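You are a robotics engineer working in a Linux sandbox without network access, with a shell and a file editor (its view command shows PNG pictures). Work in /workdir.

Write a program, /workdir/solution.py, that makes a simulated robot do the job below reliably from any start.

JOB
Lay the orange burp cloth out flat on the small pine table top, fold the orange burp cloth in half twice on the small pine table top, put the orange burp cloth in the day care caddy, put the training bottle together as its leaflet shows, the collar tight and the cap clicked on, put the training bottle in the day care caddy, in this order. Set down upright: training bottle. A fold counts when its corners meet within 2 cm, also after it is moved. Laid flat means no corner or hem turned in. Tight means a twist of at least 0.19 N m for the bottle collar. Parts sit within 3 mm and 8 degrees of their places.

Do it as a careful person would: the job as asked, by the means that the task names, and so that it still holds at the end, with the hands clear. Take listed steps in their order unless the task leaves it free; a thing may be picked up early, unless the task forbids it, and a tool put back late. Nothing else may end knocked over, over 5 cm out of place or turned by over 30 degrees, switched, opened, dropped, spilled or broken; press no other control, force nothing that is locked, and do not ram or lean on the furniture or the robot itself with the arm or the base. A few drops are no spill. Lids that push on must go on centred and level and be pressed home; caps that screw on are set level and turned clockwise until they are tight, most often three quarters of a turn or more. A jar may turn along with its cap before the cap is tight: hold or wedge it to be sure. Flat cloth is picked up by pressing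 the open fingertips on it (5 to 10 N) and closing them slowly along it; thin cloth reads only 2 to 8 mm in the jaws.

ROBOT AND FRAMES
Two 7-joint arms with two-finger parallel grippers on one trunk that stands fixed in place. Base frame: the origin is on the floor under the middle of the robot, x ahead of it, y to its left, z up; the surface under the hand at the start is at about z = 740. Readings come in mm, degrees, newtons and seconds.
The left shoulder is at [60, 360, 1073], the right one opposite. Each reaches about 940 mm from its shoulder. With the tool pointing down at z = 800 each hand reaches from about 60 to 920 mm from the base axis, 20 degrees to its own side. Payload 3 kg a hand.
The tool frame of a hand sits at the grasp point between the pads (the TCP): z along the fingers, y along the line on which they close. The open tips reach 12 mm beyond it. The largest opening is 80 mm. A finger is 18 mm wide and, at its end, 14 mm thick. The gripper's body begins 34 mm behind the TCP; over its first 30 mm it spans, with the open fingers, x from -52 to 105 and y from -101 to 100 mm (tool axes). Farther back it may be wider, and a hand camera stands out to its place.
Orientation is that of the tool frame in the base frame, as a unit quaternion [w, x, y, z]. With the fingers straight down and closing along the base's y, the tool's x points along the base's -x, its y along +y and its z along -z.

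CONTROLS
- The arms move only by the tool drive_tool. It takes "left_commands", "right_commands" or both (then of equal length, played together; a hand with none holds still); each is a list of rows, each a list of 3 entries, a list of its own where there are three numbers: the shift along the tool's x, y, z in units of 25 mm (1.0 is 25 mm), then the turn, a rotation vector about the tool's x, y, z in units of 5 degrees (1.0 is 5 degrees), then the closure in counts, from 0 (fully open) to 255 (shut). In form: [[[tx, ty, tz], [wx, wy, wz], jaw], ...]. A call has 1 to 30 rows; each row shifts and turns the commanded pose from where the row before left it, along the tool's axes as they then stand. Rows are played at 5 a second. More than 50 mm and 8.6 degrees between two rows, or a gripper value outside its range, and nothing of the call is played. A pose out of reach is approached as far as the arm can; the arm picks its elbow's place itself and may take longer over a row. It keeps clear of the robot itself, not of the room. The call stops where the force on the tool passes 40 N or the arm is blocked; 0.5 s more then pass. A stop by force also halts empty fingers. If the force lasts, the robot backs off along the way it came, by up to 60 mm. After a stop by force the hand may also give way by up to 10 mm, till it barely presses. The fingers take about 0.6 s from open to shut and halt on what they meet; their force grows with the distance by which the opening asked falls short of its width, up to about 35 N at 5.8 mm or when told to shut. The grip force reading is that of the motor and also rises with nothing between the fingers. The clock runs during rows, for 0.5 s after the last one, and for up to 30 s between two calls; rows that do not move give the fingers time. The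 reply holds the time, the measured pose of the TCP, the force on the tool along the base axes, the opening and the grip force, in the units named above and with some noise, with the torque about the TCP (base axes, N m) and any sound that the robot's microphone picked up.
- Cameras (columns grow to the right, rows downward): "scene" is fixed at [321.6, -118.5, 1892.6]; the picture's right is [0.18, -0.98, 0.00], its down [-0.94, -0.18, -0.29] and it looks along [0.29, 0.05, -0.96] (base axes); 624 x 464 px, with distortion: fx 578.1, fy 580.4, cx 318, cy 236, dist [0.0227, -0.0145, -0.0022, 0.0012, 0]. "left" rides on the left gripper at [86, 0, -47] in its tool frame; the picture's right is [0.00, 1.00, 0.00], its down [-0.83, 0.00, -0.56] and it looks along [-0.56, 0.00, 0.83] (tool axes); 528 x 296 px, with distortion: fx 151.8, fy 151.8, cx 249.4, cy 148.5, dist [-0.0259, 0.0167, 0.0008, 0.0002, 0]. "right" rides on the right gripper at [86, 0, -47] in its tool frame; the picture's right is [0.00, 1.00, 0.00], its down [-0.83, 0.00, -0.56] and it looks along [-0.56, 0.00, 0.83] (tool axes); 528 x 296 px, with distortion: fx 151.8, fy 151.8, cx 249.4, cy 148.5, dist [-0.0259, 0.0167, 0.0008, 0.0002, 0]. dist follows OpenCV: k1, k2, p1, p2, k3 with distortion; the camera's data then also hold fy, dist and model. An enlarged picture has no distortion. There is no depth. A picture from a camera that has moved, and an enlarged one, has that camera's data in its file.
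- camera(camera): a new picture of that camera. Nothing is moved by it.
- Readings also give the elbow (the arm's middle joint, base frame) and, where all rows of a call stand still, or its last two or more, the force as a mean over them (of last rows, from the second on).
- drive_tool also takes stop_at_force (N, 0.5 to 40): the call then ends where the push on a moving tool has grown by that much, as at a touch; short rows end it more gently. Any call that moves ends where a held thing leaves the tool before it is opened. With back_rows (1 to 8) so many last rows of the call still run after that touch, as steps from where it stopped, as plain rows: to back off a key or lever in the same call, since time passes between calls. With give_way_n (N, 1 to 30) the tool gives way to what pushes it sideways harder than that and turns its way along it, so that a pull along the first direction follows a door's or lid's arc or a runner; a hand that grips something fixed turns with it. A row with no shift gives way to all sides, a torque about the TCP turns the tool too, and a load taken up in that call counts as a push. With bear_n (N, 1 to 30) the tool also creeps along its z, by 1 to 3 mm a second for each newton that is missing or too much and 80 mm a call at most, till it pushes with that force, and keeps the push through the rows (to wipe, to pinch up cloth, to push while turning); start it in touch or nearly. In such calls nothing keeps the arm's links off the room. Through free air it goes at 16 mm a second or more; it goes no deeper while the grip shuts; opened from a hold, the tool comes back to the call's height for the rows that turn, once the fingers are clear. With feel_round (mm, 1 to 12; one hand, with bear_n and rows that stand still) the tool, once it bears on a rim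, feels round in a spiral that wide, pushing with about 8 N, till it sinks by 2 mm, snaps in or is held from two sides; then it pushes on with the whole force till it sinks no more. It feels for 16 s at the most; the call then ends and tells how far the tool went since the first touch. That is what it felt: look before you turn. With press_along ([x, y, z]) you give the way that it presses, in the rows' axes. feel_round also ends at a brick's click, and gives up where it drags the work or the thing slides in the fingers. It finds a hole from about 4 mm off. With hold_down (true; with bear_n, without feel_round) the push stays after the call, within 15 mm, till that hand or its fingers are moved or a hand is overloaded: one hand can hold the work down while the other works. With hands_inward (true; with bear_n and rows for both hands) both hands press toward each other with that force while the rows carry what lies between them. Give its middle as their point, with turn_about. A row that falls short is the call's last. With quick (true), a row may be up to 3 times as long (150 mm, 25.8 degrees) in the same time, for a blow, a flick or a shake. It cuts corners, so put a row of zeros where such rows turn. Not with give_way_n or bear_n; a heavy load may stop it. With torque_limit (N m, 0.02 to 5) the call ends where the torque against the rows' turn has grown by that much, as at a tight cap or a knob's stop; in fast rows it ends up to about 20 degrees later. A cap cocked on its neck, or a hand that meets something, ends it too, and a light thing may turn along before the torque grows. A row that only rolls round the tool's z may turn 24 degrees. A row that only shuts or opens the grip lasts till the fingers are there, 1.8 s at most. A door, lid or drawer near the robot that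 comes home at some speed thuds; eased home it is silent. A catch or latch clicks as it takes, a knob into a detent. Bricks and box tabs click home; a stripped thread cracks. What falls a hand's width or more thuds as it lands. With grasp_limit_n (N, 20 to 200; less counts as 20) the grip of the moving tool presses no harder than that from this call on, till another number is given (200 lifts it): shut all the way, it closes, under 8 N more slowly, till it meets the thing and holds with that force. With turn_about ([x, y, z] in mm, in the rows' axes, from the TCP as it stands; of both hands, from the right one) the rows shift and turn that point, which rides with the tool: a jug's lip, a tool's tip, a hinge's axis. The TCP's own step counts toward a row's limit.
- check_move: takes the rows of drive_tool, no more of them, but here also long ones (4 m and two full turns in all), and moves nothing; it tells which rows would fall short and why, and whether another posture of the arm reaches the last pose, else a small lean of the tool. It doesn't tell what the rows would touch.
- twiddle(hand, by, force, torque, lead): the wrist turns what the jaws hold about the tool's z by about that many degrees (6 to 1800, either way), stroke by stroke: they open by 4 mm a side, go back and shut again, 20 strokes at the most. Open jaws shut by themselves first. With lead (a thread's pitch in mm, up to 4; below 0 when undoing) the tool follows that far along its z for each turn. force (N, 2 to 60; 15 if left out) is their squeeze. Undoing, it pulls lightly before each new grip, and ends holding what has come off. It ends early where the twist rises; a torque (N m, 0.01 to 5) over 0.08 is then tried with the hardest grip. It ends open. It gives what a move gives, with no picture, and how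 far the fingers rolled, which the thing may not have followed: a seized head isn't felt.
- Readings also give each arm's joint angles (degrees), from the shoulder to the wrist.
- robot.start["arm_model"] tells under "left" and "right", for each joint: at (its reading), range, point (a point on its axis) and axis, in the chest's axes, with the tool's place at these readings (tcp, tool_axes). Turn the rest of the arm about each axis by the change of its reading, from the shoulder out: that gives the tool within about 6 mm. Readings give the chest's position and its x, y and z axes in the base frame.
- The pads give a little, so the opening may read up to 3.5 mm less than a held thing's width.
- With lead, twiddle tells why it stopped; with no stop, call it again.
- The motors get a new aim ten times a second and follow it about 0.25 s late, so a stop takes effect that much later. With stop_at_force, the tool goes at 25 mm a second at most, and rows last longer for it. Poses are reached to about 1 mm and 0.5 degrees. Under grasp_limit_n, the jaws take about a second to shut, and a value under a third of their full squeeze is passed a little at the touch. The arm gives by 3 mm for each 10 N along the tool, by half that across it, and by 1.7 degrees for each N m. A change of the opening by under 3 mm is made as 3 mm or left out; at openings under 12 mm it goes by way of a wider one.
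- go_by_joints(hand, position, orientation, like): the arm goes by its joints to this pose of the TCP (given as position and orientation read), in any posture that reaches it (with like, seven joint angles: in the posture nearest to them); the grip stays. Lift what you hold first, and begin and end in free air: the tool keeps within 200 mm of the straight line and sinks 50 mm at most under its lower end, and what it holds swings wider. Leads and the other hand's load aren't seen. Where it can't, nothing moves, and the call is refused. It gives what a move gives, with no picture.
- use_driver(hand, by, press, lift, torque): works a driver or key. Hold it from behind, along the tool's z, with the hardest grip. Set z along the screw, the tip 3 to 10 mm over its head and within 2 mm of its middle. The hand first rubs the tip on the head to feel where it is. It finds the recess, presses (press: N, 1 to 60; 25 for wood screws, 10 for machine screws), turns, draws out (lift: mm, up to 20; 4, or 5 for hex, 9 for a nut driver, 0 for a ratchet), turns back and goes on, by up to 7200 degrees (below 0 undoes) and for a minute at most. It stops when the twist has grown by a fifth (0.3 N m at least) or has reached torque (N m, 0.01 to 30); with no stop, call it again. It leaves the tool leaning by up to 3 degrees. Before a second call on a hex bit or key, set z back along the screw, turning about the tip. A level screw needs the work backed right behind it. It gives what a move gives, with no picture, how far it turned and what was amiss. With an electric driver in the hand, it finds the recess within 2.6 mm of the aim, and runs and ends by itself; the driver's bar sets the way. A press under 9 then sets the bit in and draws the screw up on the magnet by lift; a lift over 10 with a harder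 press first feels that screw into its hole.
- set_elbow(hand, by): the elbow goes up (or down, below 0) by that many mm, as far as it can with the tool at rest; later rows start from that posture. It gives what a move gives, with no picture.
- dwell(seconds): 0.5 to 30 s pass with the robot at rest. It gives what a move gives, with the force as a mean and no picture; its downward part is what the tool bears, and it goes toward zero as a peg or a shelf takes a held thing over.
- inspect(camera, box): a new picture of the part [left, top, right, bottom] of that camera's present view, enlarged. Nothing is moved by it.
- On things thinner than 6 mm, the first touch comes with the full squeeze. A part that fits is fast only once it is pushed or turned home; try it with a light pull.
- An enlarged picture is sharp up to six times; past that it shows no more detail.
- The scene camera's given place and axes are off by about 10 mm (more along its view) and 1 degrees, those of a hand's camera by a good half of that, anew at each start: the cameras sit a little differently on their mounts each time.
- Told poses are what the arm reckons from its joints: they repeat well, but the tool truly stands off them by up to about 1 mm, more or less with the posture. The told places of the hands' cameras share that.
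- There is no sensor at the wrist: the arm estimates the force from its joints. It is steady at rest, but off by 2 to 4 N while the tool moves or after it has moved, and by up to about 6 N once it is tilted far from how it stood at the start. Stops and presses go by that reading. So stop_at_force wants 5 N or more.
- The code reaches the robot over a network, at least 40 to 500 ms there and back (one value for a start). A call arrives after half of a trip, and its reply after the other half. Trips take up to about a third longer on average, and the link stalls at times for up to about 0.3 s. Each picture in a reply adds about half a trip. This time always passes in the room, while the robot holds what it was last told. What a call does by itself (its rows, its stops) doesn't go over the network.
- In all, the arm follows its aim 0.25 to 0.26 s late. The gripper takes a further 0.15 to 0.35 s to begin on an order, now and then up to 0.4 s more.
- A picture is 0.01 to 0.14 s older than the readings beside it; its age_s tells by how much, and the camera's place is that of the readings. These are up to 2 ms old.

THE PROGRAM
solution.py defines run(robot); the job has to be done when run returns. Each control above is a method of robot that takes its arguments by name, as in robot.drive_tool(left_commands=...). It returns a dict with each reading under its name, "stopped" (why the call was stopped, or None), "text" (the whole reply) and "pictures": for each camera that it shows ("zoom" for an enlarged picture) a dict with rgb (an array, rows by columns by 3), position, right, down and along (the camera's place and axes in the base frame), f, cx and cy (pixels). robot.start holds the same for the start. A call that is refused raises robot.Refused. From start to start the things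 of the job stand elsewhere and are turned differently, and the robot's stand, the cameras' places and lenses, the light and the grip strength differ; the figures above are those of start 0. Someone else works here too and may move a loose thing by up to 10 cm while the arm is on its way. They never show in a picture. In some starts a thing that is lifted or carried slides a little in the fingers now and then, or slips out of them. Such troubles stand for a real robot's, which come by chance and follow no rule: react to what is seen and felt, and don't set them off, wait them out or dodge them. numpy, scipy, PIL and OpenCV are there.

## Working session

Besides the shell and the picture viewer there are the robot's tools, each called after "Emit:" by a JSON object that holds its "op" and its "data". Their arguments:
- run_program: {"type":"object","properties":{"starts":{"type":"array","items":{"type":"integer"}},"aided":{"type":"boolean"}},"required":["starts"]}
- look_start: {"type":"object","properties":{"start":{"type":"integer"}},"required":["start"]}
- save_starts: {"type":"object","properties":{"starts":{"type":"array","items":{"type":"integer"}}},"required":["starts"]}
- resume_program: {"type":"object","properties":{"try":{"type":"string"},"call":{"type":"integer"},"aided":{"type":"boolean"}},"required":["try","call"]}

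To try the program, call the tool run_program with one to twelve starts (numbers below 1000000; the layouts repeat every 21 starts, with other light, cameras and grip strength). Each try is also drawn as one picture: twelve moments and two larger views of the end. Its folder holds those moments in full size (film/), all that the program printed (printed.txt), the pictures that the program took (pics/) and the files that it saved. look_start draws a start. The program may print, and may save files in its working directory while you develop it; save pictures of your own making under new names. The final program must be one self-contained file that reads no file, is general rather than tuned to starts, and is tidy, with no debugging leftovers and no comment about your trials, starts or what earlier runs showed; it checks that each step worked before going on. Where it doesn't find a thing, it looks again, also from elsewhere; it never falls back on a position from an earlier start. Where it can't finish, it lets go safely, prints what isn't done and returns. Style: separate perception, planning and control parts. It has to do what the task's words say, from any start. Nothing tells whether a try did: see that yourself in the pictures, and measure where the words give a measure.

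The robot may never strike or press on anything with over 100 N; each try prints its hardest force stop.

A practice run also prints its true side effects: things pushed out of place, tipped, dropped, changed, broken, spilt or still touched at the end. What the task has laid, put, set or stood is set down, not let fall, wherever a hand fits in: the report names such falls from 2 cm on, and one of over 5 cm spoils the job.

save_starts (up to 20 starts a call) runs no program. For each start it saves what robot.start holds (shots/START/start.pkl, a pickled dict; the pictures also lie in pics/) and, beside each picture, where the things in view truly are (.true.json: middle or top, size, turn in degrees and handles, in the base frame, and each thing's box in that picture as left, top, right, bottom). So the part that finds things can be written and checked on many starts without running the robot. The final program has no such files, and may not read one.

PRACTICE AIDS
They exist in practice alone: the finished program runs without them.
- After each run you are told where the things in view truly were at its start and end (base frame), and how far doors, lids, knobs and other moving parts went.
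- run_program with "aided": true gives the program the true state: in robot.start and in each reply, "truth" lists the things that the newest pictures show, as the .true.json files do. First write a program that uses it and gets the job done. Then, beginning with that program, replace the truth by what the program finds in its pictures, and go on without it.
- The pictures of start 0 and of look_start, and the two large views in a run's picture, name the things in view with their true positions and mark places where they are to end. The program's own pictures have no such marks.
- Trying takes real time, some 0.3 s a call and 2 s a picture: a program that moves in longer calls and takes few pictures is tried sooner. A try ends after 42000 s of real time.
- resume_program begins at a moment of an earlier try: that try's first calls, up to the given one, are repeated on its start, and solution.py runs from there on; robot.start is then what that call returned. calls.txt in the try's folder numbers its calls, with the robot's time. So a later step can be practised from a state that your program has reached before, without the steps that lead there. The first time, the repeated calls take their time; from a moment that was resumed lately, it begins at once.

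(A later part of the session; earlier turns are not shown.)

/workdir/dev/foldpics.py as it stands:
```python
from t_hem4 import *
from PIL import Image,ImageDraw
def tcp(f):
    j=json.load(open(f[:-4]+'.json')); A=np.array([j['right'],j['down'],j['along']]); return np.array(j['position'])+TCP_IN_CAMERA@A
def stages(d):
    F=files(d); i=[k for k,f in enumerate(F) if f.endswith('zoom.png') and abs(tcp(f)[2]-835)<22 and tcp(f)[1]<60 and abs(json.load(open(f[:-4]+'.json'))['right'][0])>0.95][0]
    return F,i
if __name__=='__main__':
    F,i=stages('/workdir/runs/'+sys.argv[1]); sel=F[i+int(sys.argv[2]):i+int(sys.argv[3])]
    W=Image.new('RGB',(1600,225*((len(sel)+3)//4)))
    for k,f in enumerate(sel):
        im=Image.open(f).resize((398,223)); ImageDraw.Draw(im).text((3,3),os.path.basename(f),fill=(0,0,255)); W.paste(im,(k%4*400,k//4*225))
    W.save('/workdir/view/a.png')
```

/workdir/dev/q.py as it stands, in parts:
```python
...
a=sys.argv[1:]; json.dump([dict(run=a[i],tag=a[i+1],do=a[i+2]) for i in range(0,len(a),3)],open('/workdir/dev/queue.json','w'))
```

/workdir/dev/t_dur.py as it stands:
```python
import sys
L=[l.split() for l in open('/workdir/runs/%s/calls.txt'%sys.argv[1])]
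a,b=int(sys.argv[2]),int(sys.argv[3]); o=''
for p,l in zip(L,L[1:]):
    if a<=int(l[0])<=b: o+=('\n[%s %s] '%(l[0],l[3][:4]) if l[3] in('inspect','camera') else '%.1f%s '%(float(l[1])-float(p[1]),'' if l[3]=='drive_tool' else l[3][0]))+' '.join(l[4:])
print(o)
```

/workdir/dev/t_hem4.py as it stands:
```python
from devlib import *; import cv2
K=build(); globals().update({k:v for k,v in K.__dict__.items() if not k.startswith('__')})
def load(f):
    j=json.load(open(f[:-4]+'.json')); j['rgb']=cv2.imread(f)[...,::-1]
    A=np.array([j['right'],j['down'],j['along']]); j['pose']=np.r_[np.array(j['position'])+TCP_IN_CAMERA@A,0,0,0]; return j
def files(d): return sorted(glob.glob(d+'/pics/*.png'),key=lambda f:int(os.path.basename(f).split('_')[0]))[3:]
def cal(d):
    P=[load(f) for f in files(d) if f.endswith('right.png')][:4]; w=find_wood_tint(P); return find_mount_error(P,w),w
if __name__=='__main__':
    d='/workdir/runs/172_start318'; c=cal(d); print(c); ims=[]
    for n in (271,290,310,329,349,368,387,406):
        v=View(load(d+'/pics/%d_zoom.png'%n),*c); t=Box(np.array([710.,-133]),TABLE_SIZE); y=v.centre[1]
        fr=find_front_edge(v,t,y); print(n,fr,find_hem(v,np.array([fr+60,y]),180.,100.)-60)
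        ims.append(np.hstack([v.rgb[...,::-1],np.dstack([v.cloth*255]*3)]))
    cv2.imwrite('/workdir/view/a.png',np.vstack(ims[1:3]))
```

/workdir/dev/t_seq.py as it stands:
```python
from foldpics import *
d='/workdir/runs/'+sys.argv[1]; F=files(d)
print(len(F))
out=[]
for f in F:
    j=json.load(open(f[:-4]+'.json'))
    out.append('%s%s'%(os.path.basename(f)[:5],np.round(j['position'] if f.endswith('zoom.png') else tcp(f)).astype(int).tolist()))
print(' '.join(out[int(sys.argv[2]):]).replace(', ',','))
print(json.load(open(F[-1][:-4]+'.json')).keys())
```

Emit:
{"op": "run_program", "data": {"starts": [400,401,402,403,404,405,406,407,408,409,410,411]}}

```text
start 400: the program ran to its end; ended at 874 s after 523 calls; force stops 0; side effects: none; picture: runs/199_start400/film.png
truly, at the start (base frame, mm): orange burp cloth middle [664.0, -87.0, 751.0], its own corners [[559.0, -176.0, 741.0], [785.0, -268.0, 745.0], [772.0, 3.0, 741.0], [542.0, 93.0, 742.0]], 60% lying open; small pine table top top [760.0, -83.0, 740.0], turned 90.0 degrees; day caddy top [620.0, -395.0, 744.0], turned -90.0 degrees; training bottle middle [644.0, 123.0, 789.0], turned -90.0 degrees; name band middle [821.0, 211.0, 749.0], turned -139.0 degrees; handle ring middle [440.0, 296.0, 757.0], turned -94.0 degrees; air vent middle [556.0, 186.0, 751.0], turned -126.0 degrees; bottle nipple middle [464.0, 176.0, 758.0], turned -54.0 degrees; bottle collar middle [561.0, 299.0, 752.0], turned -146.0 degrees; travel cap middle [712.0, 296.0, 761.0], turned -85.0 degrees; day care caddy middle [620.0, -395.0, 770.0], turned -90.0 degrees; lemon bar middle [550.0, 483.0, 754.0], turned -89.0 degrees; chocolate chip blondie middle [660.0, 483.0, 754.0], turned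 -93.0 degrees; bottle leaflet middle [953.0, -76.0, 873.0], turned -96.0 degrees; small baking sheet middle [605.0, 520.0, 746.0], turned -90.0 degrees; fudge brownie middle [550.0, 558.0, 754.0], turned -87.0 degrees
truly, at the end (base frame, mm): orange burp cloth middle [625.0, -395.0, 747.0], its own corners [[534.0, -337.0, 745.0], [532.0, -340.0, 745.0], [533.0, -340.0, 747.0], [527.0, -334.0, 745.0]], 27% lying open; small pine table top top [760.0, -83.0, 740.0], turned 90.0 degrees; day caddy top [620.0, -395.0, 744.0], turned -90.0 degrees; training bottle middle [495.0, -397.0, 793.0], turned 138.0 degrees; name band middle [495.0, -397.0, 758.0], turned 97.0 degrees; handle ring middle [496.0, -397.0, 839.0], turned 3.0 degrees; air vent middle [495.0, -397.0, 843.0], turned 112.0 degrees; bottle nipple middle [495.0, -397.0, 863.0], turned 179.0 degrees; bottle collar middle [495.0, -397.0, 842.0], turned 20.0 degrees; travel cap middle [495.0, -397.0, 869.0], turned -173.0 degrees; day care caddy middle [620.0, -395.0, 770.0], turned -90.0 degrees; lemon bar middle [550.0, 483.0, 754.0], turned -89.0 degrees; fudge brownie middle [550.0, 558.0, 754.0], turned -87.0 degrees; small baking sheet middle [605.0, 520.0, 746.0], turned -90.0 degrees; chocolate chip blondie middle [660.0, 483.0, 754.0], turned -93.0 degrees
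The job is done.

start 401: the program ran to its end; ended at 996 s after 599 calls; force stops 0; side effects: none; picture: runs/199_start401/film.png
truly, at the start (base frame, mm): orange burp cloth middle [690.0, 0.0, 751.0], its own corners [[612.0, -114.0, 741.0], [858.0, -138.0, 746.0], [768.0, 117.0, 741.0], [522.0, 138.0, 742.0]], 60% lying open; small pine table top top [810.0, -32.0, 740.0], turned 90.0 degrees; day caddy top [670.0, -345.0, 744.0], turned -90.0 degrees; training bottle middle [731.0, 284.0, 789.0], turned -76.0 degrees; name band middle [779.0, 174.0, 749.0], turned -108.0 degrees; handle ring middle [498.0, 272.0, 757.0], turned -50.0 degrees; air vent middle [686.0, 387.0, 751.0], turned -135.0 degrees; bottle nipple middle [822.0, 292.0, 758.0], turned -51.0 degrees; bottle collar middle [635.0, 176.0, 752.0], turned 114.0 degrees; travel cap middle [545.0, 410.0, 761.0], turned -78.0 degrees; day care caddy middle [670.0, -345.0, 770.0], turned -90.0 degrees; lemon bar middle [600.0, 533.0, 754.0], turned -89.0 degrees; chocolate chip blondie middle [710.0, 533.0, 754.0], turned -93.0 degrees; fudge brownie middle [600.0, 608.0, 754.0], turned -87.0 degrees; small baking sheet middle [655.0, 570.0, 746.0], turned -90.0 degrees; raspberry bar middle [710.0, 608.0, 754.0], turned -91.0 degrees
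truly, at the end (base frame, mm): orange burp cloth middle [682.0, -345.0, 747.0], its own corners [[596.0, -281.0, 745.0], [595.0, -288.0, 745.0], [593.0, -278.0, 748.0], [587.0, -277.0, 746.0]], 27% lying open; small pine table top top [810.0, -32.0, 740.0], turned 90.0 degrees; day caddy top [670.0, -345.0, 744.0], turned -90.0 degrees; training bottle middle [544.0, -349.0, 793.0], turned -163.0 degrees; name band middle [545.0, -349.0, 758.0], turned -76.0 degrees; handle ring middle [545.0, -349.0, 839.0], turned -176.0 degrees; bottle collar middle [544.0, -349.0, 842.0], turned -29.0 degrees; travel cap middle [544.0, -349.0, 869.0], turned -126.0 degrees; day care caddy middle [670.0, -345.0, 770.0], turned -90.0 degrees; lemon bar middle [600.0, 533.0, 754.0], turned -89.0 degrees
truly, parts that move: brown pizza box inner wall turns from 90 (shut) to 0 (open) degrees: -0 at the start, -0 to -0 on the way, -0 at the end; brown pizza box right front ear turns from 90 (shut) to 0 (open) degrees: -0 at the start, -0 to -0 on the way, -0 at the end; brown pizza box front wall turns from 90 (shut) to 0 (open) degrees: -0 at the start, -0 to -0 on the way, -0 at the end
The job is done.

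start 402: the program ran to its end; ended at 865 s after 557 calls; force stops 0; side effects: none; picture: runs/199_start402/film.png
truly, at the start (base frame, mm): orange burp cloth middle [606.0, -146.0, 751.0], its own corners [[528.0, -259.0, 741.0], [770.0, -288.0, 746.0], [686.0, -30.0, 741.0], [441.0, -4.0, 742.0]], 60% lying open; small pine table top top [710.0, -132.0, 740.0], turned 90.0 degrees; day caddy top [570.0, -445.0, 744.0], turned -90.0 degrees; training bottle middle [756.0, 320.0, 789.0], turned 176.0 degrees; name band middle [693.0, 62.0, 749.0], turned -1.0 degrees; handle ring middle [422.0, 106.0, 757.0], turned 21.0 degrees; air vent middle [541.0, 259.0, 751.0], turned 96.0 degrees; bottle nipple middle [579.0, 53.0, 758.0], turned 32.0 degrees; bottle collar middle [608.0, 164.0, 752.0], turned 122.0 degrees; travel cap middle [701.0, 217.0, 761.0], turned -115.0 degrees; chocolate chip blondie middle [610.0, 433.0, 754.0], turned -93.0 degrees; lemon bar middle [500.0, 433.0, 754.0], turned -89.0 degrees; day care caddy middle [570.0, -445.0, 770.0], turned -90.0 degrees; small baking sheet middle [555.0, 470.0, 746.0], turned -90.0 degrees; raspberry bar middle [610.0, 508.0, 754.0], turned -91.0 degrees; fudge brownie middle [500.0, 508.0, 754.0], turned -87.0 degrees
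truly, at the end (base frame, mm): orange burp cloth middle [581.0, -446.0, 746.0], its own corners [[487.0, -386.0, 745.0], [485.0, -388.0, 745.0], [492.0, -389.0, 748.0], [489.0, -382.0, 747.0]], 27% lying open; small pine table top top [710.0, -132.0, 740.0], turned 90.0 degrees; day caddy top [570.0, -445.0, 744.0], turned -90.0 degrees; training bottle middle [445.0, -449.0, 793.0], turned 62.0 degrees; name band middle [446.0, -448.0, 758.0], turned -22.0 degrees; handle ring middle [445.0, -449.0, 839.0], turned -180.0 degrees; bottle nipple middle [445.0, -449.0, 863.0], turned -71.0 degrees; bottle collar middle [445.0, -449.0, 842.0], turned -73.0 degrees; travel cap middle [445.0, -449.0, 870.0], turned 178.0 degrees; lemon bar middle [500.0, 433.0, 754.0], turned -89.0 degrees; day care caddy middle [570.0, -445.0, 770.0], turned -90.0 degrees; fudge brownie middle [500.0, 508.0, 754.0], turned -87.0 degrees; small baking sheet middle [555.0, 470.0, 746.0], turned -90.0 degrees; chocolate chip blondie middle [610.0, 433.0, 754.0], turned -93.0 degrees; raspberry bar middle [610.0, 508.0, 754.0], turned -91.0 degrees
The job is done.

start 403: the program ran to its end; ended at 1019 s after 613 calls; force stops 0; side effects: none; picture: runs/199_start403/film.png
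truly, at the start (base frame, mm): orange burp cloth middle [623.0, -40.0, 751.0], its own corners [[555.0, -160.0, 741.0], [800.0, -166.0, 746.0], [693.0, 82.0, 741.0], [446.0, 86.0, 742.0]], 61% lying open; small pine table top top [760.0, -32.0, 740.0], turned 90.0 degrees; day caddy top [620.0, -345.0, 744.0], turned -90.0 degrees; training bottle middle [842.0, 304.0, 789.0], turned -81.0 degrees; name band middle [763.0, 166.0, 749.0], turned 35.0 degrees; handle ring middle [642.0, 328.0, 757.0], turned -68.0 degrees; air vent middle [482.0, 307.0, 751.0], turned 101.0 degrees; bottle nipple middle [440.0, 165.0, 758.0], turned -83.0 degrees; bottle collar middle [658.0, 170.0, 752.0], turned 126.0 degrees; travel cap middle [746.0, 332.0, 761.0], turned -84.0 degrees; day care caddy middle [620.0, -345.0, 770.0], turned -90.0 degrees; lemon bar middle [550.0, 533.0, 754.0], turned -89.0 degrees; chocolate chip blondie middle [660.0, 533.0, 754.0], turned -93.0 degrees; small baking sheet middle [605.0, 570.0, 746.0], turned -90.0 degrees; fudge brownie middle [550.0, 608.0, 754.0], turned -87.0 degrees; raspberry bar middle [660.0, 608.0, 754.0], turned -91.0 degrees
truly, at the end (base frame, mm): orange burp cloth middle [627.0, -342.0, 746.0], its own corners [[534.0, -285.0, 746.0], [533.0, -285.0, 745.0], [541.0, -285.0, 751.0], [533.0, -279.0, 748.0]], 27% lying open; small pine table top top [760.0, -32.0, 740.0], turned 90.0 degrees; day caddy top [620.0, -345.0, 744.0], turned -90.0 degrees; training bottle middle [496.0, -347.0, 793.0], turned -108.0 degrees; name band middle [496.0, -348.0, 758.0], turned -35.0 degrees; handle ring middle [496.0, -347.0, 839.0], turned -177.0 degrees; bottle nipple middle [496.0, -348.0, 863.0], turned -170.0 degrees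; bottle collar middle [496.0, -347.0, 842.0], turned 29.0 degrees; travel cap middle [496.0, -347.0, 869.0], turned -123.0 degrees; day care caddy middle [620.0, -345.0, 770.0], turned -90.0 degrees; lemon bar middle [550.0, 533.0, 754.0], turned -89.0 degrees; fudge brownie middle [550.0, 608.0, 754.0], turned -87.0 degrees; small baking sheet middle [605.0, 570.0, 746.0], turned -90.0 degrees
The job is done.

start 404: the program ran to its end; ended at 856 s after 578 calls; force stops 0; side effects: none; picture: runs/199_start404/film.png
truly, at the start (base frame, mm): orange burp cloth middle [485.0, -97.0, 751.0], its own corners [[389.0, -194.0, 741.0], [623.0, -265.0, 746.0], [583.0, 4.0, 741.0], [345.0, 69.0, 742.0]], 61% lying open; small pine table top top [610.0, -83.0, 740.0], turned 90.0 degrees; day caddy top [470.0, -395.0, 744.0], turned -90.0 degrees; training bottle middle [489.0, 293.0, 789.0], turned 127.0 degrees; name band middle [617.0, 69.0, 749.0], turned -102.0 degrees; handle ring middle [346.0, 198.0, 757.0], turned -93.0 degrees; air vent middle [348.0, 321.0, 751.0], turned 83.0 degrees; bottle nipple middle [476.0, 173.0, 758.0], turned 34.0 degrees; bottle collar middle [698.0, 290.0, 752.0], turned -43.0 degrees; travel cap middle [695.0, 205.0, 761.0], turned -86.0 degrees; bottle leaflet middle [849.0, 16.0, 873.0], turned -88.0 degrees; day care caddy middle [470.0, -395.0, 770.0], turned -90.0 degrees; chocolate chip blondie middle [510.0, 483.0, 754.0], turned -93.0 degrees
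truly, at the end (base frame, mm): orange burp cloth middle [479.0, -389.0, 746.0], its own corners [[385.0, -328.0, 745.0], [385.0, -331.0, 745.0], [388.0, -334.0, 748.0], [386.0, -328.0, 747.0]], 26% lying open; small pine table top top [610.0, -83.0, 740.0], turned 90.0 degrees; day caddy top [470.0, -395.0, 744.0], turned -90.0 degrees; training bottle middle [344.0, -397.0, 793.0], turned 20.0 degrees; name band middle [345.0, -397.0, 758.0], turned 162.0 degrees; handle ring middle [345.0, -397.0, 839.0], turned 176.0 degrees; bottle nipple middle [345.0, -397.0, 863.0], turned -56.0 degrees; bottle collar middle [344.0, -397.0, 842.0], turned -163.0 degrees; travel cap middle [344.0, -397.0, 870.0], turned 133.0 degrees; lemon bar middle [400.0, 483.0, 754.0], turned -89.0 degrees; day care caddy middle [470.0, -395.0, 770.0], turned -90.0 degrees; chocolate chip blondie middle [510.0, 483.0, 754.0], turned -93.0 degrees; small baking sheet middle [455.0, 520.0, 746.0], turned -90.0 degrees; fudge brownie middle [400.0, 558.0, 754.0], turned -87.0 degrees; raspberry bar middle [510.0, 558.0, 754.0], turned -91.0 degrees
The job is done.

start 405: the program ran to its end; ended at 997 s after 537 calls; force stops 0; side effects: none; picture: runs/199_start405/film.png
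truly, at the start (base frame, mm): orange burp cloth middle [548.0, -111.0, 751.0], its own corners [[453.0, -210.0, 741.0], [689.0, -277.0, 746.0], [645.0, -9.0, 741.0], [406.0, 54.0, 742.0]], 60% lying open; small pine table top top [710.0, -82.0, 740.0], turned 90.0 degrees; day caddy top [570.0, -395.0, 744.0], turned -90.0 degrees; training bottle middle [638.0, 298.0, 789.0], turned 152.0 degrees; name band middle [759.0, 211.0, 749.0], turned 62.0 degrees; handle ring middle [455.0, 172.0, 757.0], turned 56.0 degrees; air vent middle [477.0, 317.0, 751.0], turned 66.0 degrees; bottle nipple middle [637.0, 177.0, 758.0], turned 46.0 degrees; bottle collar middle [741.0, 377.0, 752.0], turned 99.0 degrees; travel cap middle [741.0, 84.0, 761.0], turned -97.0 degrees; day care caddy middle [570.0, -395.0, 770.0], turned -90.0 degrees; chocolate chip blondie middle [610.0, 483.0, 754.0], turned -93.0 degrees; lemon bar middle [500.0, 483.0, 754.0], turned -89.0 degrees; small baking sheet middle [555.0, 520.0, 746.0], turned -90.0 degrees; raspberry bar middle [610.0, 558.0, 754.0], turned -91.0 degrees; fudge brownie middle [500.0, 558.0, 754.0], turned -87.0 degrees
truly, at the end (base frame, mm): orange burp cloth middle [580.0, -396.0, 747.0], its own corners [[490.0, -335.0, 745.0], [487.0, -338.0, 745.0], [493.0, -334.0, 749.0], [489.0, -331.0, 748.0]], 27% lying open; small pine table top top [710.0, -82.0, 740.0], turned 90.0 degrees; day caddy top [570.0, -395.0, 744.0], turned -90.0 degrees; training bottle middle [447.0, -396.0, 793.0], turned -130.0 degrees; name band middle [446.0, -396.0, 758.0], turned 117.0 degrees; handle ring middle [446.0, -396.0, 839.0], turned 178.0 degrees; bottle nipple middle [447.0, -396.0, 863.0], turned 128.0 degrees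; bottle collar middle [447.0, -396.0, 842.0], turned 153.0 degrees; travel cap middle [447.0, -396.0, 869.0], turned 165.0 degrees; day care caddy middle [570.0, -395.0, 770.0], turned -90.0 degrees; lemon bar middle [500.0, 483.0, 754.0], turned -89.0 degrees; fudge brownie middle [500.0, 558.0, 754.0], turned -87.0 degrees; small baking sheet middle [555.0, 520.0, 746.0], turned -90.0 degrees; chocolate chip blondie middle [610.0, 483.0, 754.0], turned -93.0 degrees; raspberry bar middle [610.0, 558.0, 754.0], turned -91.0 degrees
The job is done.

start 406: the program ran to its end; ended at 1154 s after 579 calls; force stops 0; side effects: none; picture: runs/199_start406/film.png
truly, at the start (base frame, mm): orange burp cloth middle [543.0, -96.0, 751.0], its own corners [[462.0, -207.0, 741.0], [704.0, -242.0, 746.0], [626.0, 17.0, 741.0], [382.0, 50.0, 742.0]], 60% lying open; small pine table top top [710.0, -82.0, 740.0], turned 90.0 degrees; day caddy top [570.0, -395.0, 744.0], turned -90.0 degrees; training bottle middle [619.0, 233.0, 789.0], turned -97.0 degrees; name band middle [771.0, 39.0, 749.0], turned 101.0 degrees; handle ring middle [464.0, 280.0, 757.0], turned 34.0 degrees; air vent middle [587.0, 312.0, 751.0], turned -27.0 degrees; bottle nipple middle [442.0, 156.0, 758.0], turned -13.0 degrees; bottle collar middle [780.0, 288.0, 752.0], turned -25.0 degrees; travel cap middle [682.0, 316.0, 761.0], turned 10.0 degrees; day care caddy middle [570.0, -395.0, 770.0], turned -90.0 degrees; bottle leaflet middle [941.0, -113.0, 873.0], turned -92.0 degrees; lemon bar middle [500.0, 483.0, 754.0], turned -89.0 degrees; chocolate chip blondie middle [610.0, 483.0, 754.0], turned -93.0 degrees; small baking sheet middle [555.0, 520.0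, 746.0], turned -90.0 degrees
truly, at the end (base frame, mm): orange burp cloth middle [580.0, -394.0, 747.0], its own corners [[489.0, -337.0, 745.0], [488.0, -345.0, 745.0], [486.0, -339.0, 749.0], [481.0, -333.0, 747.0]], 28% lying open; small pine table top top [710.0, -82.0, 740.0], turned 90.0 degrees; day caddy top [570.0, -395.0, 744.0], turned -90.0 degrees; training bottle middle [444.0, -399.0, 793.0], turned 157.0 degrees; name band middle [444.0, -399.0, 758.0], turned -53.0 degrees; handle ring middle [444.0, -399.0, 839.0], turned -1.0 degrees; bottle nipple middle [444.0, -399.0, 863.0], turned -105.0 degrees; bottle collar middle [444.0, -399.0, 842.0], turned -59.0 degrees; travel cap middle [444.0, -399.0, 870.0], turned -45.0 degrees; day care caddy middle [570.0, -395.0, 770.0], turned -90.0 degrees; lemon bar middle [500.0, 483.0, 754.0], turned -89.0 degrees; fudge brownie middle [500.0, 558.0, 754.0], turned -87.0 degrees; small baking sheet middle [555.0, 520.0, 746.0], turned -90.0 degrees; chocolate chip blondie middle [610.0, 483.0, 754.0], turned -93.0 degrees; raspberry bar middle [610.0, 558.0, 754.0], turned -91.0 degrees
truly, parts that move: brown pizza box left front ear turns from 90 (shut) to 0 (open) degrees: -0 at the start, -0 to -0 on the way, -0 at the end
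The job is done.

start 407: the program ran to its end; ended at 1373 s after 744 calls; force stops 0; side effects: tb bottle was dropped, not set down; picture: runs/199_start407/film.png
truly, at the start (base frame, mm): orange burp cloth middle [720.0, -158.0, 751.0], its own corners [[638.0, -267.0, 741.0], [879.0, -307.0, 746.0], [805.0, -46.0, 741.0], [561.0, -10.0, 742.0]], 60% lying open; small pine table top top [810.0, -133.0, 740.0], turned 90.0 degrees; day caddy top [670.0, -445.0, 744.0], turned -90.0 degrees; training bottle middle [792.0, 252.0, 789.0], turned -177.0 degrees; name band middle [716.0, 108.0, 749.0], turned 138.0 degrees; handle ring middle [508.0, 159.0, 757.0], turned -93.0 degrees; air vent middle [554.0, 281.0, 751.0], turned 30.0 degrees; bottle nipple middle [613.0, 128.0, 758.0], turned 6.0 degrees; bottle collar middle [646.0, 210.0, 752.0], turned -45.0 degrees; travel cap middle [815.0, 132.0, 761.0], turned 134.0 degrees; day care caddy middle [670.0, -445.0, 770.0], turned -90.0 degrees; lemon bar middle [600.0, 432.0, 754.0], turned -89.0 degrees
truly, at the end (base frame, mm): orange burp cloth middle [676.0, -442.0, 748.0], its own corners [[582.0, -382.0, 745.0], [582.0, -387.0, 745.0], [585.0, -382.0, 748.0], [581.0, -378.0, 747.0]], 27% lying open; small pine table top top [810.0, -133.0, 740.0], turned 90.0 degrees; day caddy top [670.0, -445.0, 744.0], turned -90.0 degrees; training bottle middle [578.0, 106.0, 789.0], turned -173.0 degrees; name band middle [578.0, 106.0, 754.0], turned 22.0 degrees; handle ring middle [578.0, 106.0, 835.0], turned -62.0 degrees; bottle nipple middle [578.0, 106.0, 859.0], turned 42.0 degrees; bottle collar middle [578.0, 106.0, 842.0], turned 139.0 degrees; travel cap middle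 [815.0, 132.0, 761.0], turned 134.0 degrees; day care caddy middle [670.0, -445.0, 770.0], turned -90.0 degrees; lemon bar middle [600.0, 432.0, 754.0], turned -89.0 degrees; fudge brownie middle [600.0, 507.0, 754.0], turned -87.0 degrees; small baking sheet middle [655.0, 470.0, 746.0], turned -90.0 degrees
Stopped: the collar was not found on the table.
Not done: put the bottle together; put the bottle in the caddy.

start 408: the program ran to its end; ended at 1211 s after 670 calls; force stops 0; side effects: none; picture: runs/199_start408/film.png
truly, at the start (base frame, mm): orange burp cloth middle [661.0, -59.0, 751.0], its own corners [[574.0, -165.0, 741.0], [816.0, -211.0, 746.0], [749.0, 51.0, 741.0], [506.0, 94.0, 742.0]], 60% lying open; small pine table top top [760.0, -32.0, 740.0], turned 90.0 degrees; day caddy top [620.0, -345.0, 744.0], turned -90.0 degrees; training bottle middle [651.0, 219.0, 789.0], turned -147.0 degrees; name band middle [780.0, 233.0, 749.0], turned 75.0 degrees; handle ring middle [484.0, 297.0, 757.0], turned 98.0 degrees; air vent middle [543.0, 184.0, 751.0], turned 139.0 degrees; bottle nipple middle [569.0, 342.0, 758.0], turned -83.0 degrees; bottle collar middle [666.0, 343.0, 752.0], turned -113.0 degrees; travel cap middle [861.0, 368.0, 761.0], turned 97.0 degrees; day care caddy middle [620.0, -345.0, 770.0], turned -90.0 degrees; lemon bar middle [550.0, 533.0, 754.0], turned -89.0 degrees; chocolate chip blondie middle [660.0, 533.0, 754.0], turned -93.0 degrees; bottle leaflet middle [953.0, -88.0, 873.0], turned -101.0 degrees; small baking sheet middle [605.0, 570.0, 746.0], turned -90.0 degrees; fudge brownie middle [550.0, 608.0, 754.0], turned -87.0 degrees
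truly, at the end (base frame, mm): orange burp cloth middle [629.0, -343.0, 747.0], its own corners [[537.0, -286.0, 746.0], [536.0, -286.0, 745.0], [539.0, -285.0, 748.0], [534.0, -283.0, 747.0]], 27% lying open; small pine table top top [760.0, -32.0, 740.0], turned 90.0 degrees; day caddy top [620.0, -345.0, 744.0], turned -90.0 degrees; training bottle middle [496.0, -347.0, 793.0], turned 90.0 degrees; name band middle [496.0, -346.0, 758.0], turned -42.0 degrees; handle ring middle [495.0, -347.0, 839.0], turned 3.0 degrees; air vent middle [496.0, -347.0, 843.0], turned 26.0 degrees; bottle collar middle [496.0, -347.0, 842.0], turned 75.0 degrees; travel cap middle [496.0, -347.0, 869.0], turned 131.0 degrees; day care caddy middle [620.0, -345.0, 770.0], turned -90.0 degrees; lemon bar middle [550.0, 533.0, 754.0], turned -89.0 degrees; fudge brownie middle [550.0, 608.0, 754.0], turned -87.0 degrees; small baking sheet middle [605.0, 570.0, 746.0], turned -90.0 degrees
truly, parts that move: brown pizza box inner wall turns from 90 (shut) to 0 (open) degrees: -0 at the start, -0 to -0 on the way, -0 at the end; brown pizza box right front ear turns from 90 (shut) to 0 (open) degrees: -0 at the start, -0 to -0 on the way, -0 at the end
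The job is done.

start 409: the program ran to its end; ended at 1049 s after 605 calls; force stops 0; side effects: none; picture: runs/199_start409/film.png
truly, at the start (base frame, mm): orange burp cloth middle [418.0, -59.0, 751.0], its own corners [[327.0, -161.0, 741.0], [565.0, -220.0, 746.0], [512.0, 46.0, 741.0], [271.0, 100.0, 742.0]], 60% lying open; small pine table top top [610.0, -82.0, 740.0], turned 90.0 degrees; day caddy top [470.0, -395.0, 744.0], turned -90.0 degrees; training bottle middle [430.0, 147.0, 789.0], turned 98.0 degrees; name band middle [563.0, 224.0, 749.0], turned 32.0 degrees; handle ring middle [330.0, 217.0, 757.0], turned 99.0 degrees; air vent middle [554.0, 313.0, 751.0], turned 22.0 degrees; bottle nipple middle [655.0, 74.0, 758.0], turned 28.0 degrees; bottle collar middle [427.0, 264.0, 752.0], turned -31.0 degrees; travel cap middle [800.0, 190.0, 761.0], turned 80.0 degrees; day care caddy middle [470.0, -395.0, 770.0], turned -90.0 degrees; chocolate chip blondie middle [510.0, 483.0, 754.0], turned -93.0 degrees; bottle leaflet middle [827.0, -102.0, 873.0], turned -87.0 degrees; lemon bar middle [400.0, 483.0, 754.0], turned -89.0 degrees; raspberry bar middle [510.0, 558.0, 754.0], turned -91.0 degrees; small baking sheet middle [455.0, 520.0, 746.0], turned -90.0 degrees
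truly, at the end (base frame, mm): orange burp cloth middle [479.0, -396.0, 746.0], its own corners [[384.0, -331.0, 746.0], [386.0, -332.0, 745.0], [391.0, -338.0, 748.0], [388.0, -332.0, 747.0]], 27% lying open; small pine table top top [610.0, -82.0, 740.0], turned 90.0 degrees; day caddy top [470.0, -395.0, 744.0], turned -90.0 degrees; training bottle middle [346.0, -398.0, 793.0], turned -8.0 degrees; name band middle [345.0, -397.0, 758.0], turned -136.0 degrees; handle ring middle [346.0, -398.0, 839.0], turned -1.0 degrees; bottle collar middle [346.0, -398.0, 842.0], turned -165.0 degrees; travel cap middle [346.0, -398.0, 869.0], turned 9.0 degrees; lemon bar middle [400.0, 483.0, 754.0], turned -89.0 degrees; day care caddy middle [470.0, -395.0, 770.0], turned -90.0 degrees; chocolate chip blondie middle [510.0, 483.0, 754.0], turned -93.0 degrees; small baking sheet middle [455.0, 520.0, 746.0], turned -90.0 degrees; fudge brownie middle [400.0, 558.0, 754.0], turned -87.0 degrees; raspberry bar middle [510.0, 558.0, 754.0], turned -91.0 degrees; bottle leaflet middle [827.0, -102.0, 873.0], turned -87.0 degrees
The job is done.

start 410: the program ran to its end; ended at 902 s after 506 calls; force stops 0; side effects: none; picture: runs/199_start410/film.png
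truly, at the start (base frame, mm): orange burp cloth middle [462.0, -102.0, 751.0], its own corners [[378.0, -211.0, 741.0], [620.0, -252.0, 746.0], [548.0, 9.0, 741.0], [304.0, 48.0, 742.0]], 61% lying open; small pine table top top [610.0, -83.0, 740.0], turned 90.0 degrees; day caddy top [470.0, -395.0, 744.0], turned -90.0 degrees; training bottle middle [324.0, 375.0, 789.0], turned -84.0 degrees; name band middle [615.0, 84.0, 749.0], turned -51.0 degrees; handle ring middle [320.0, 224.0, 757.0], turned 69.0 degrees; air vent middle [414.0, 267.0, 751.0], turned 94.0 degrees; bottle nipple middle [486.0, 169.0, 758.0], turned -80.0 degrees; bottle collar middle [491.0, 271.0, 752.0], turned 68.0 degrees; travel cap middle [630.0, 255.0, 761.0], turned -152.0 degrees; bottle leaflet middle [813.0, -129.0, 873.0], turned -88.0 degrees; chocolate chip blondie middle [510.0, 483.0, 754.0], turned -93.0 degrees; lemon bar middle [400.0, 483.0, 754.0], turned -89.0 degrees; small baking sheet middle [455.0, 520.0, 746.0], turned -90.0 degrees
truly, at the end (base frame, mm): orange burp cloth middle [479.0, -395.0, 746.0], its own corners [[386.0, -334.0, 746.0], [386.0, -335.0, 745.0], [389.0, -338.0, 748.0], [386.0, -332.0, 746.0]], 27% lying open; small pine table top top [610.0, -83.0, 740.0], turned 90.0 degrees; day caddy top [470.0, -395.0, 744.0], turned -90.0 degrees; training bottle middle [346.0, -399.0, 793.0], turned -173.0 degrees; name band middle [345.0, -399.0, 758.0], turned 169.0 degrees; handle ring middle [346.0, -399.0, 839.0], turned 1.0 degrees; bottle nipple middle [345.0, -399.0, 863.0], turned -162.0 degrees; bottle collar middle [346.0, -399.0, 842.0], turned -45.0 degrees; travel cap middle [346.0, -399.0, 869.0], turned 151.0 degrees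; lemon bar middle [400.0, 483.0, 754.0], turned -89.0 degrees; day care caddy middle [470.0, -395.0, 770.0], turned -90.0 degrees; chocolate chip blondie middle [510.0, 483.0, 754.0], turned -93.0 degrees; small baking sheet middle [455.0, 520.0, 746.0], turned -90.0 degrees; fudge brownie middle [400.0, 558.0, 754.0], turned -87.0 degrees; raspberry bar middle [510.0, 558.0, 754.0], turned -91.0 degrees; bottle leaflet middle [813.0, -129.0, 873.0], turned -88.0 degrees
The job is done.

start 411: the program ran to its end; ended at 1244 s after 765 calls; force stops 0; side effects: none; picture: runs/199_start411/film.png
truly, at the start (base frame, mm): orange burp cloth middle [585.0, -121.0, 751.0], its own corners [[493.0, -223.0, 741.0], [730.0, -283.0, 746.0], [679.0, -16.0, 741.0], [439.0, 41.0, 742.0]], 61% lying open; small pine table top top [710.0, -133.0, 740.0], turned 90.0 degrees; day caddy top [570.0, -445.0, 744.0], turned -90.0 degrees; training bottle middle [559.0, 125.0, 789.0], turned -122.0 degrees; name band middle [786.0, 64.0, 749.0], turned -173.0 degrees; handle ring middle [436.0, 135.0, 757.0], turned 164.0 degrees; air vent middle [631.0, 282.0, 751.0], turned -68.0 degrees; bottle nipple middle [504.0, 237.0, 758.0], turned 50.0 degrees; bottle collar middle [869.0, 212.0, 752.0], turned -157.0 degrees; travel cap middle [679.0, 85.0, 761.0], turned 44.0 degrees; day care caddy middle [570.0, -445.0, 770.0], turned -90.0 degrees; lemon bar middle [500.0, 432.0, 754.0], turned -89.0 degrees; chocolate chip blondie middle [610.0, 432.0, 754.0], turned -93.0 degrees; small baking sheet middle [555.0, 470.0, 746.0], turned -90.0 degrees; fudge brownie middle [500.0, 507.0, 754.0], turned -87.0 degrees; raspberry bar middle [610.0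, 507.0, 754.0], turned -91.0 degrees
truly, at the end (base frame, mm): orange burp cloth middle [580.0, -445.0, 746.0], its own corners [[487.0, -384.0, 746.0], [487.0, -384.0, 745.0], [490.0, -392.0, 748.0], [487.0, -384.0, 748.0]], 27% lying open; small pine table top top [710.0, -133.0, 740.0], turned 90.0 degrees; day caddy top [570.0, -445.0, 744.0], turned -90.0 degrees; training bottle middle [445.0, -447.0, 793.0], turned 138.0 degrees; name band middle [446.0, -447.0, 758.0], turned 56.0 degrees; handle ring middle [446.0, -447.0, 839.0], turned -3.0 degrees; bottle collar middle [445.0, -447.0, 842.0], turned 43.0 degrees; travel cap middle [445.0, -447.0, 870.0], turned 0.0 degrees; lemon bar middle [500.0, 432.0, 754.0], turned -89.0 degrees; day care caddy middle [570.0, -445.0, 770.0], turned -90.0 degrees; fudge brownie middle [500.0, 507.0, 754.0], turned -87.0 degrees; small baking sheet middle [555.0, 470.0, 746.0], turned -90.0 degrees; chocolate chip blondie middle [610.0, 432.0, 754.0], turned -93.0 degrees; raspberry bar middle [610.0, 507.0, 754.0], turned -91.0 degrees
The job is done.
```

View /workdir/runs/199_start407/film.png

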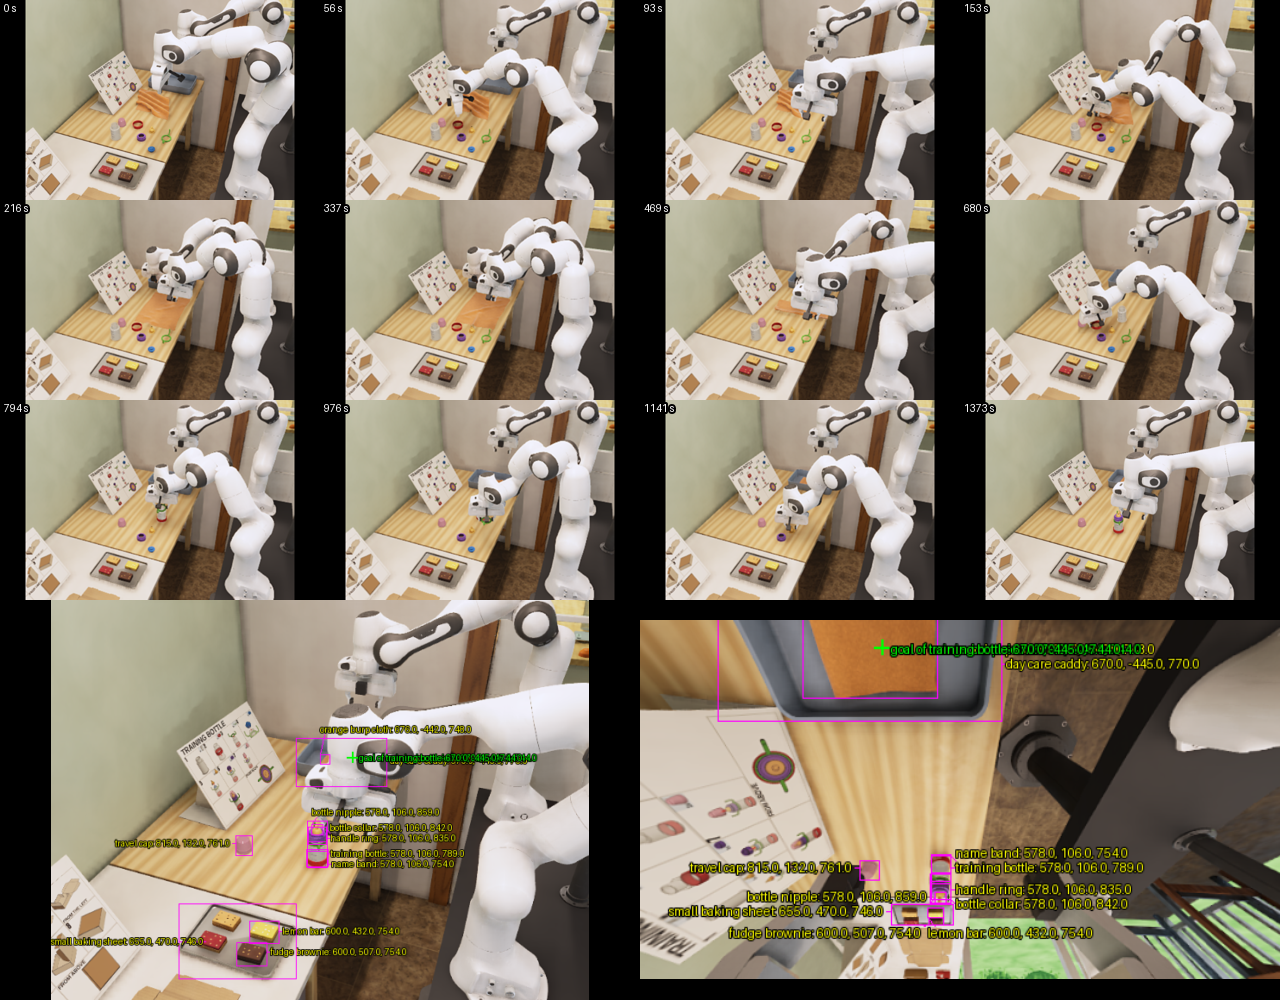

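```bash
cd /workdir/dev; python t_seq.py 199_start407 50; python t_dur.py 199_start407 430 744
```

```text
111
335_z[715,-105,1020] 340_r[712,-420,1055] 344_r[714,-114,850] 361_z[526,-111,1020] 364_z[451,-115,971] 385_z[718,-446,1041] 391_z[798,341,979] 406_z[593,84,985] 409_z[652,189,909] 426_z[691,102,1140] 430_z[702,80,1069] 433_z[563,82,1069] 436_z[682,171,1070] 441_z[579,82,954] 444_z[610,116,910] 453_z[579,81,934] 462_z[581,81,954] 466_z[478,239,901] 475_z[579,83,924] 548_z[580,83,954] 551_z[479,237,900] 560_z[591,66,925] 574_z[591,67,955] 577_z[479,239,901] 586_z[591,67,924] 598_z[591,66,954] 601_z[545,366,914] 611_z[592,68,938] 626_z[592,67,955] 629_z[546,364,914] 639_z[592,67,938] 648_z[592,67,966] 651_z[597,214,924] 661_z[592,68,960] 670_z[591,67,994] 673_z[630,295,908] 687_z[616,69,994] 705_z[592,67,994] 708_z[621,163,1140] 711_z[732,180,1140] 715_z[563,193,994] 718_z[534,183,994] 736_z[577,106,1138] 740_z[604,97,1069] 743_z[463,97,1070] 746_z[582,187,1069] 749_z[555,117,1069] 752_z[414,117,1070] 755_z[535,206,1070] 758_z[620,165,1140] 761_z[733,180,1139] 765_z[546,61,1070] 768_z[407,61,1069] 771_z[528,151,1070] 774_z[742,156,1070] 778_z[679,132,1070] 781_z[769,229,1069] 785_z[570,314,1140] 788_z[781,300,1139] 795_z[601,-114,1139] 798_z[704,-131,1141]
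dict_keys(['position', 'right', 'down', 'along', 'f', 'cx', 'cy', 'age_s'])
1.0 6.9 4.4 1.4 1.0 1.0 6.9 4.4 1.5 1.0 1.1 1.3 1.0 1.1 6.8 4.4 1.4 1.0 1.1 1.3 1.1 1.1 6.8 4.5 1.6 1.0 1.0 1.1 6.9 3.6 1.1 1.1 6.9 2.8 1.1 1.0 1.5 1.1 1.3 6.8 4.5 1.4 1.1 1.1 6.8 4.5 1.5 1.1 1.0 6.1 1.1 1.2 1.1 3.6 1.0 6.8 5.0 1.5 1.3 1.6 1.3 1.9 1.0 
[493 insp] 2.8 1.2 
[496 insp] 1.6 3.3 2.7 1.4 2.3 2.5 2.4 1.1 
[505 insp] 1.5 1.0 3.8 1.1 6.9 5.6 1.4 1.3 1.6 1.3 2.1 1.1 
[518 insp] 2.4 1.2 
[521 insp] 1.6 2.5 2.7 1.3 2.3 2.4 2.4 1.1 
[530 insp] 1.7 6.9 4.5 1.6 1.9 1.2 1.3 1.2 1.1 1.0 
[541 insp] 2.9 1.2 
[544 insp] 1.8 1.5 3.0 1.3 3.5 2.0 2.5 2.6 1.1 
[554 insp] 1.4 1.1 1.2 5.4 1.4 6.8 5.7 1.4 1.2 1.6 1.1 3.2 1.8 
[568 insp] 2.9 1.2 
[571 insp] 1.9 1.4 2.6 1.3 3.5 1.9 2.5 2.6 1.0 
[581 insp] 1.7 1.4 1.7 1.5 1.2 1.1 1.2 1.1 
[590 insp] 2.0 1.2 
[593 insp] 1.8 1.4 3.3 1.2 1.3 3.0 2.7 1.3 
[602 insp] 1.8 1.3 1.6 1.5 1.2 1.1 1.0 1.1 
[611 insp] 3.1 1.4 
[614 insp] 2.8 1.7 2.7 1.3 2.7 3.6 3.5 1.4 1.3 1.7 1.2 5.2 1.0 
[628 insp] 4.6 1.0 1.1 3.0 1.1 1.3 1.3 2.9 1.0 6.5 1.4 1.2 1.7 1.0 1.7 1.1 
[645 insp] 2.6 1.4 
[648 insp] 1.7 1.0 
[651 insp] 2.2 1.7 1.0 
[655 insp] 1.8 1.0 
[658 insp] 4.7 1.0 1.1 3.1 1.0 1.3 1.5 1.2 1.3 1.6 3.4 1.6 1.4g 1.6 3.6 1.9 
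[675 insp] 1.5 1.0 1.1 
[679 insp] 2.0 1.1 
[682 insp] 1.8 1.1 
[685 insp] 3.2 1.0 
[688 insp] 1.9 1.0 
[691 insp] 1.8 1.1 
[694 insp] 3.3 1.3 
[697 insp] 1.7 1.0 
[700 insp] 1.5 2.0 1.1 
[704 insp] 2.0 1.0 
[707 insp] 1.8 1.1 
[710 insp] 4.0 1.0 
[713 insp] 1.5 1.3 1.1 
[717 insp] 1.8 1.1 
[720 insp] 4.6 1.3 
[723 insp] 3.0 1.2 
[726 insp] 3.3 1.8 1.0 3.1 2.3g 1.1 
[733 insp] 1.6 1.1 
[736 insp] 3.4 1.7 1.3 1.0 1.3 1.1 1.1 1.0 
```

```bash
cd /workdir/dev; cat t_sit.py | cut -c1-250; cat rel.py q.py; python - <<'E'
from PIL import Image
d='/workdir/runs/199_start407/pics/'
W=Image.new('RGB',(1500,400))
for k,n in enumerate((670,687,705,718)):
    im=Image.open(d+'%d_zoom.png'%n); im.thumbnail((372,400)); W.paste(im,(k*375,0))
W.save('/workdir/view/a.png')
E
```

```text
from t_hem4 import *
from multiprocessing import Pool
def tcp(f):
    j=json.load(open(f[:-4]+'.json')); A=np.array([j['right'],j['down'],j['along']]); return np.array(j['position'])+TCP_IN_CAMERA@A, A[2,2]
def one(d):
    F=files(d); P=[load(f) for f in F if f.endswith('left.png')][:4]; w=find_wood_tint(P); c=(find_mount_error(P,w),w)
    T=[(f,*tcp(f)) for f in F if f.endswith('zoom.png')]; T=[t for t in T if abs(t[2]+0.83)<0.02]
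    top=lambda k:max([TABLE_Z+BOTTLE.height]+[SEAT_Z[p]+p.height for p in PARTS[1:k+1]])
    last=[t for t in T if abs(t[1][2]-top(6)-70)<2.5]
    if not last: return []
    at=last[-1][1][:2]; out=[]
    for k in range(1,7):
        m=[t for t in T if abs(t[1][2]-top(k)-70)<2.5 and np.linalg.norm(t[1][:2]-at)<25]
        if m: t=m[0] if k<6 and top(k+1)==top(k) else m[-1]; out.append((t[0],c,k,t[1][:2]))
    return out
if __name__=='__main__':
    R=sum(Pool(4).map(one,sorted(glob.glob('/workdir/runs/1[89][601]_start3[5-8]*'))),[]); pickle.dump(R,open('/workdir/data/sits.pk','wb')); print(len(R))
from wrap import *
import wrap
from PIL import Image
def run(robot):
    q=pop(); R=setup(robot); st=Station(R); a=st.arms; a.asked_opening[RIGHT]=0.0; P=[]
    def pic(cam='right'):
        P.append(Image.fromarray(R.camera(camera=cam)['pictures'][cam]['rgb'])); res(len(P),a.pose(cam)[:3],a.opening(cam),cloth_truth())
    p=a.pose(RIGHT); goal=p[:3]+tool_axes(p)@[0,0,TIP]
    try: exec(q['do'],dict(globals(),st=st,a=a,R=R,pic=pic,P=P,goal=goal))
    finally:
        W=Image.new('RGB',(1600,300*((len(P)+2)//3)))
        for i,im in enumerate(P): W.paste(im,(i%3*530,i//3*300))
        W.save('/workdir/view/a.png')
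import sys,json
a=sys.argv[1:]; json.dump([dict(run=a[i],tag=a[i+1],do=a[i+2]) for i in range(0,len(a),3)],open('/workdir/dev/queue.json','w'))
```

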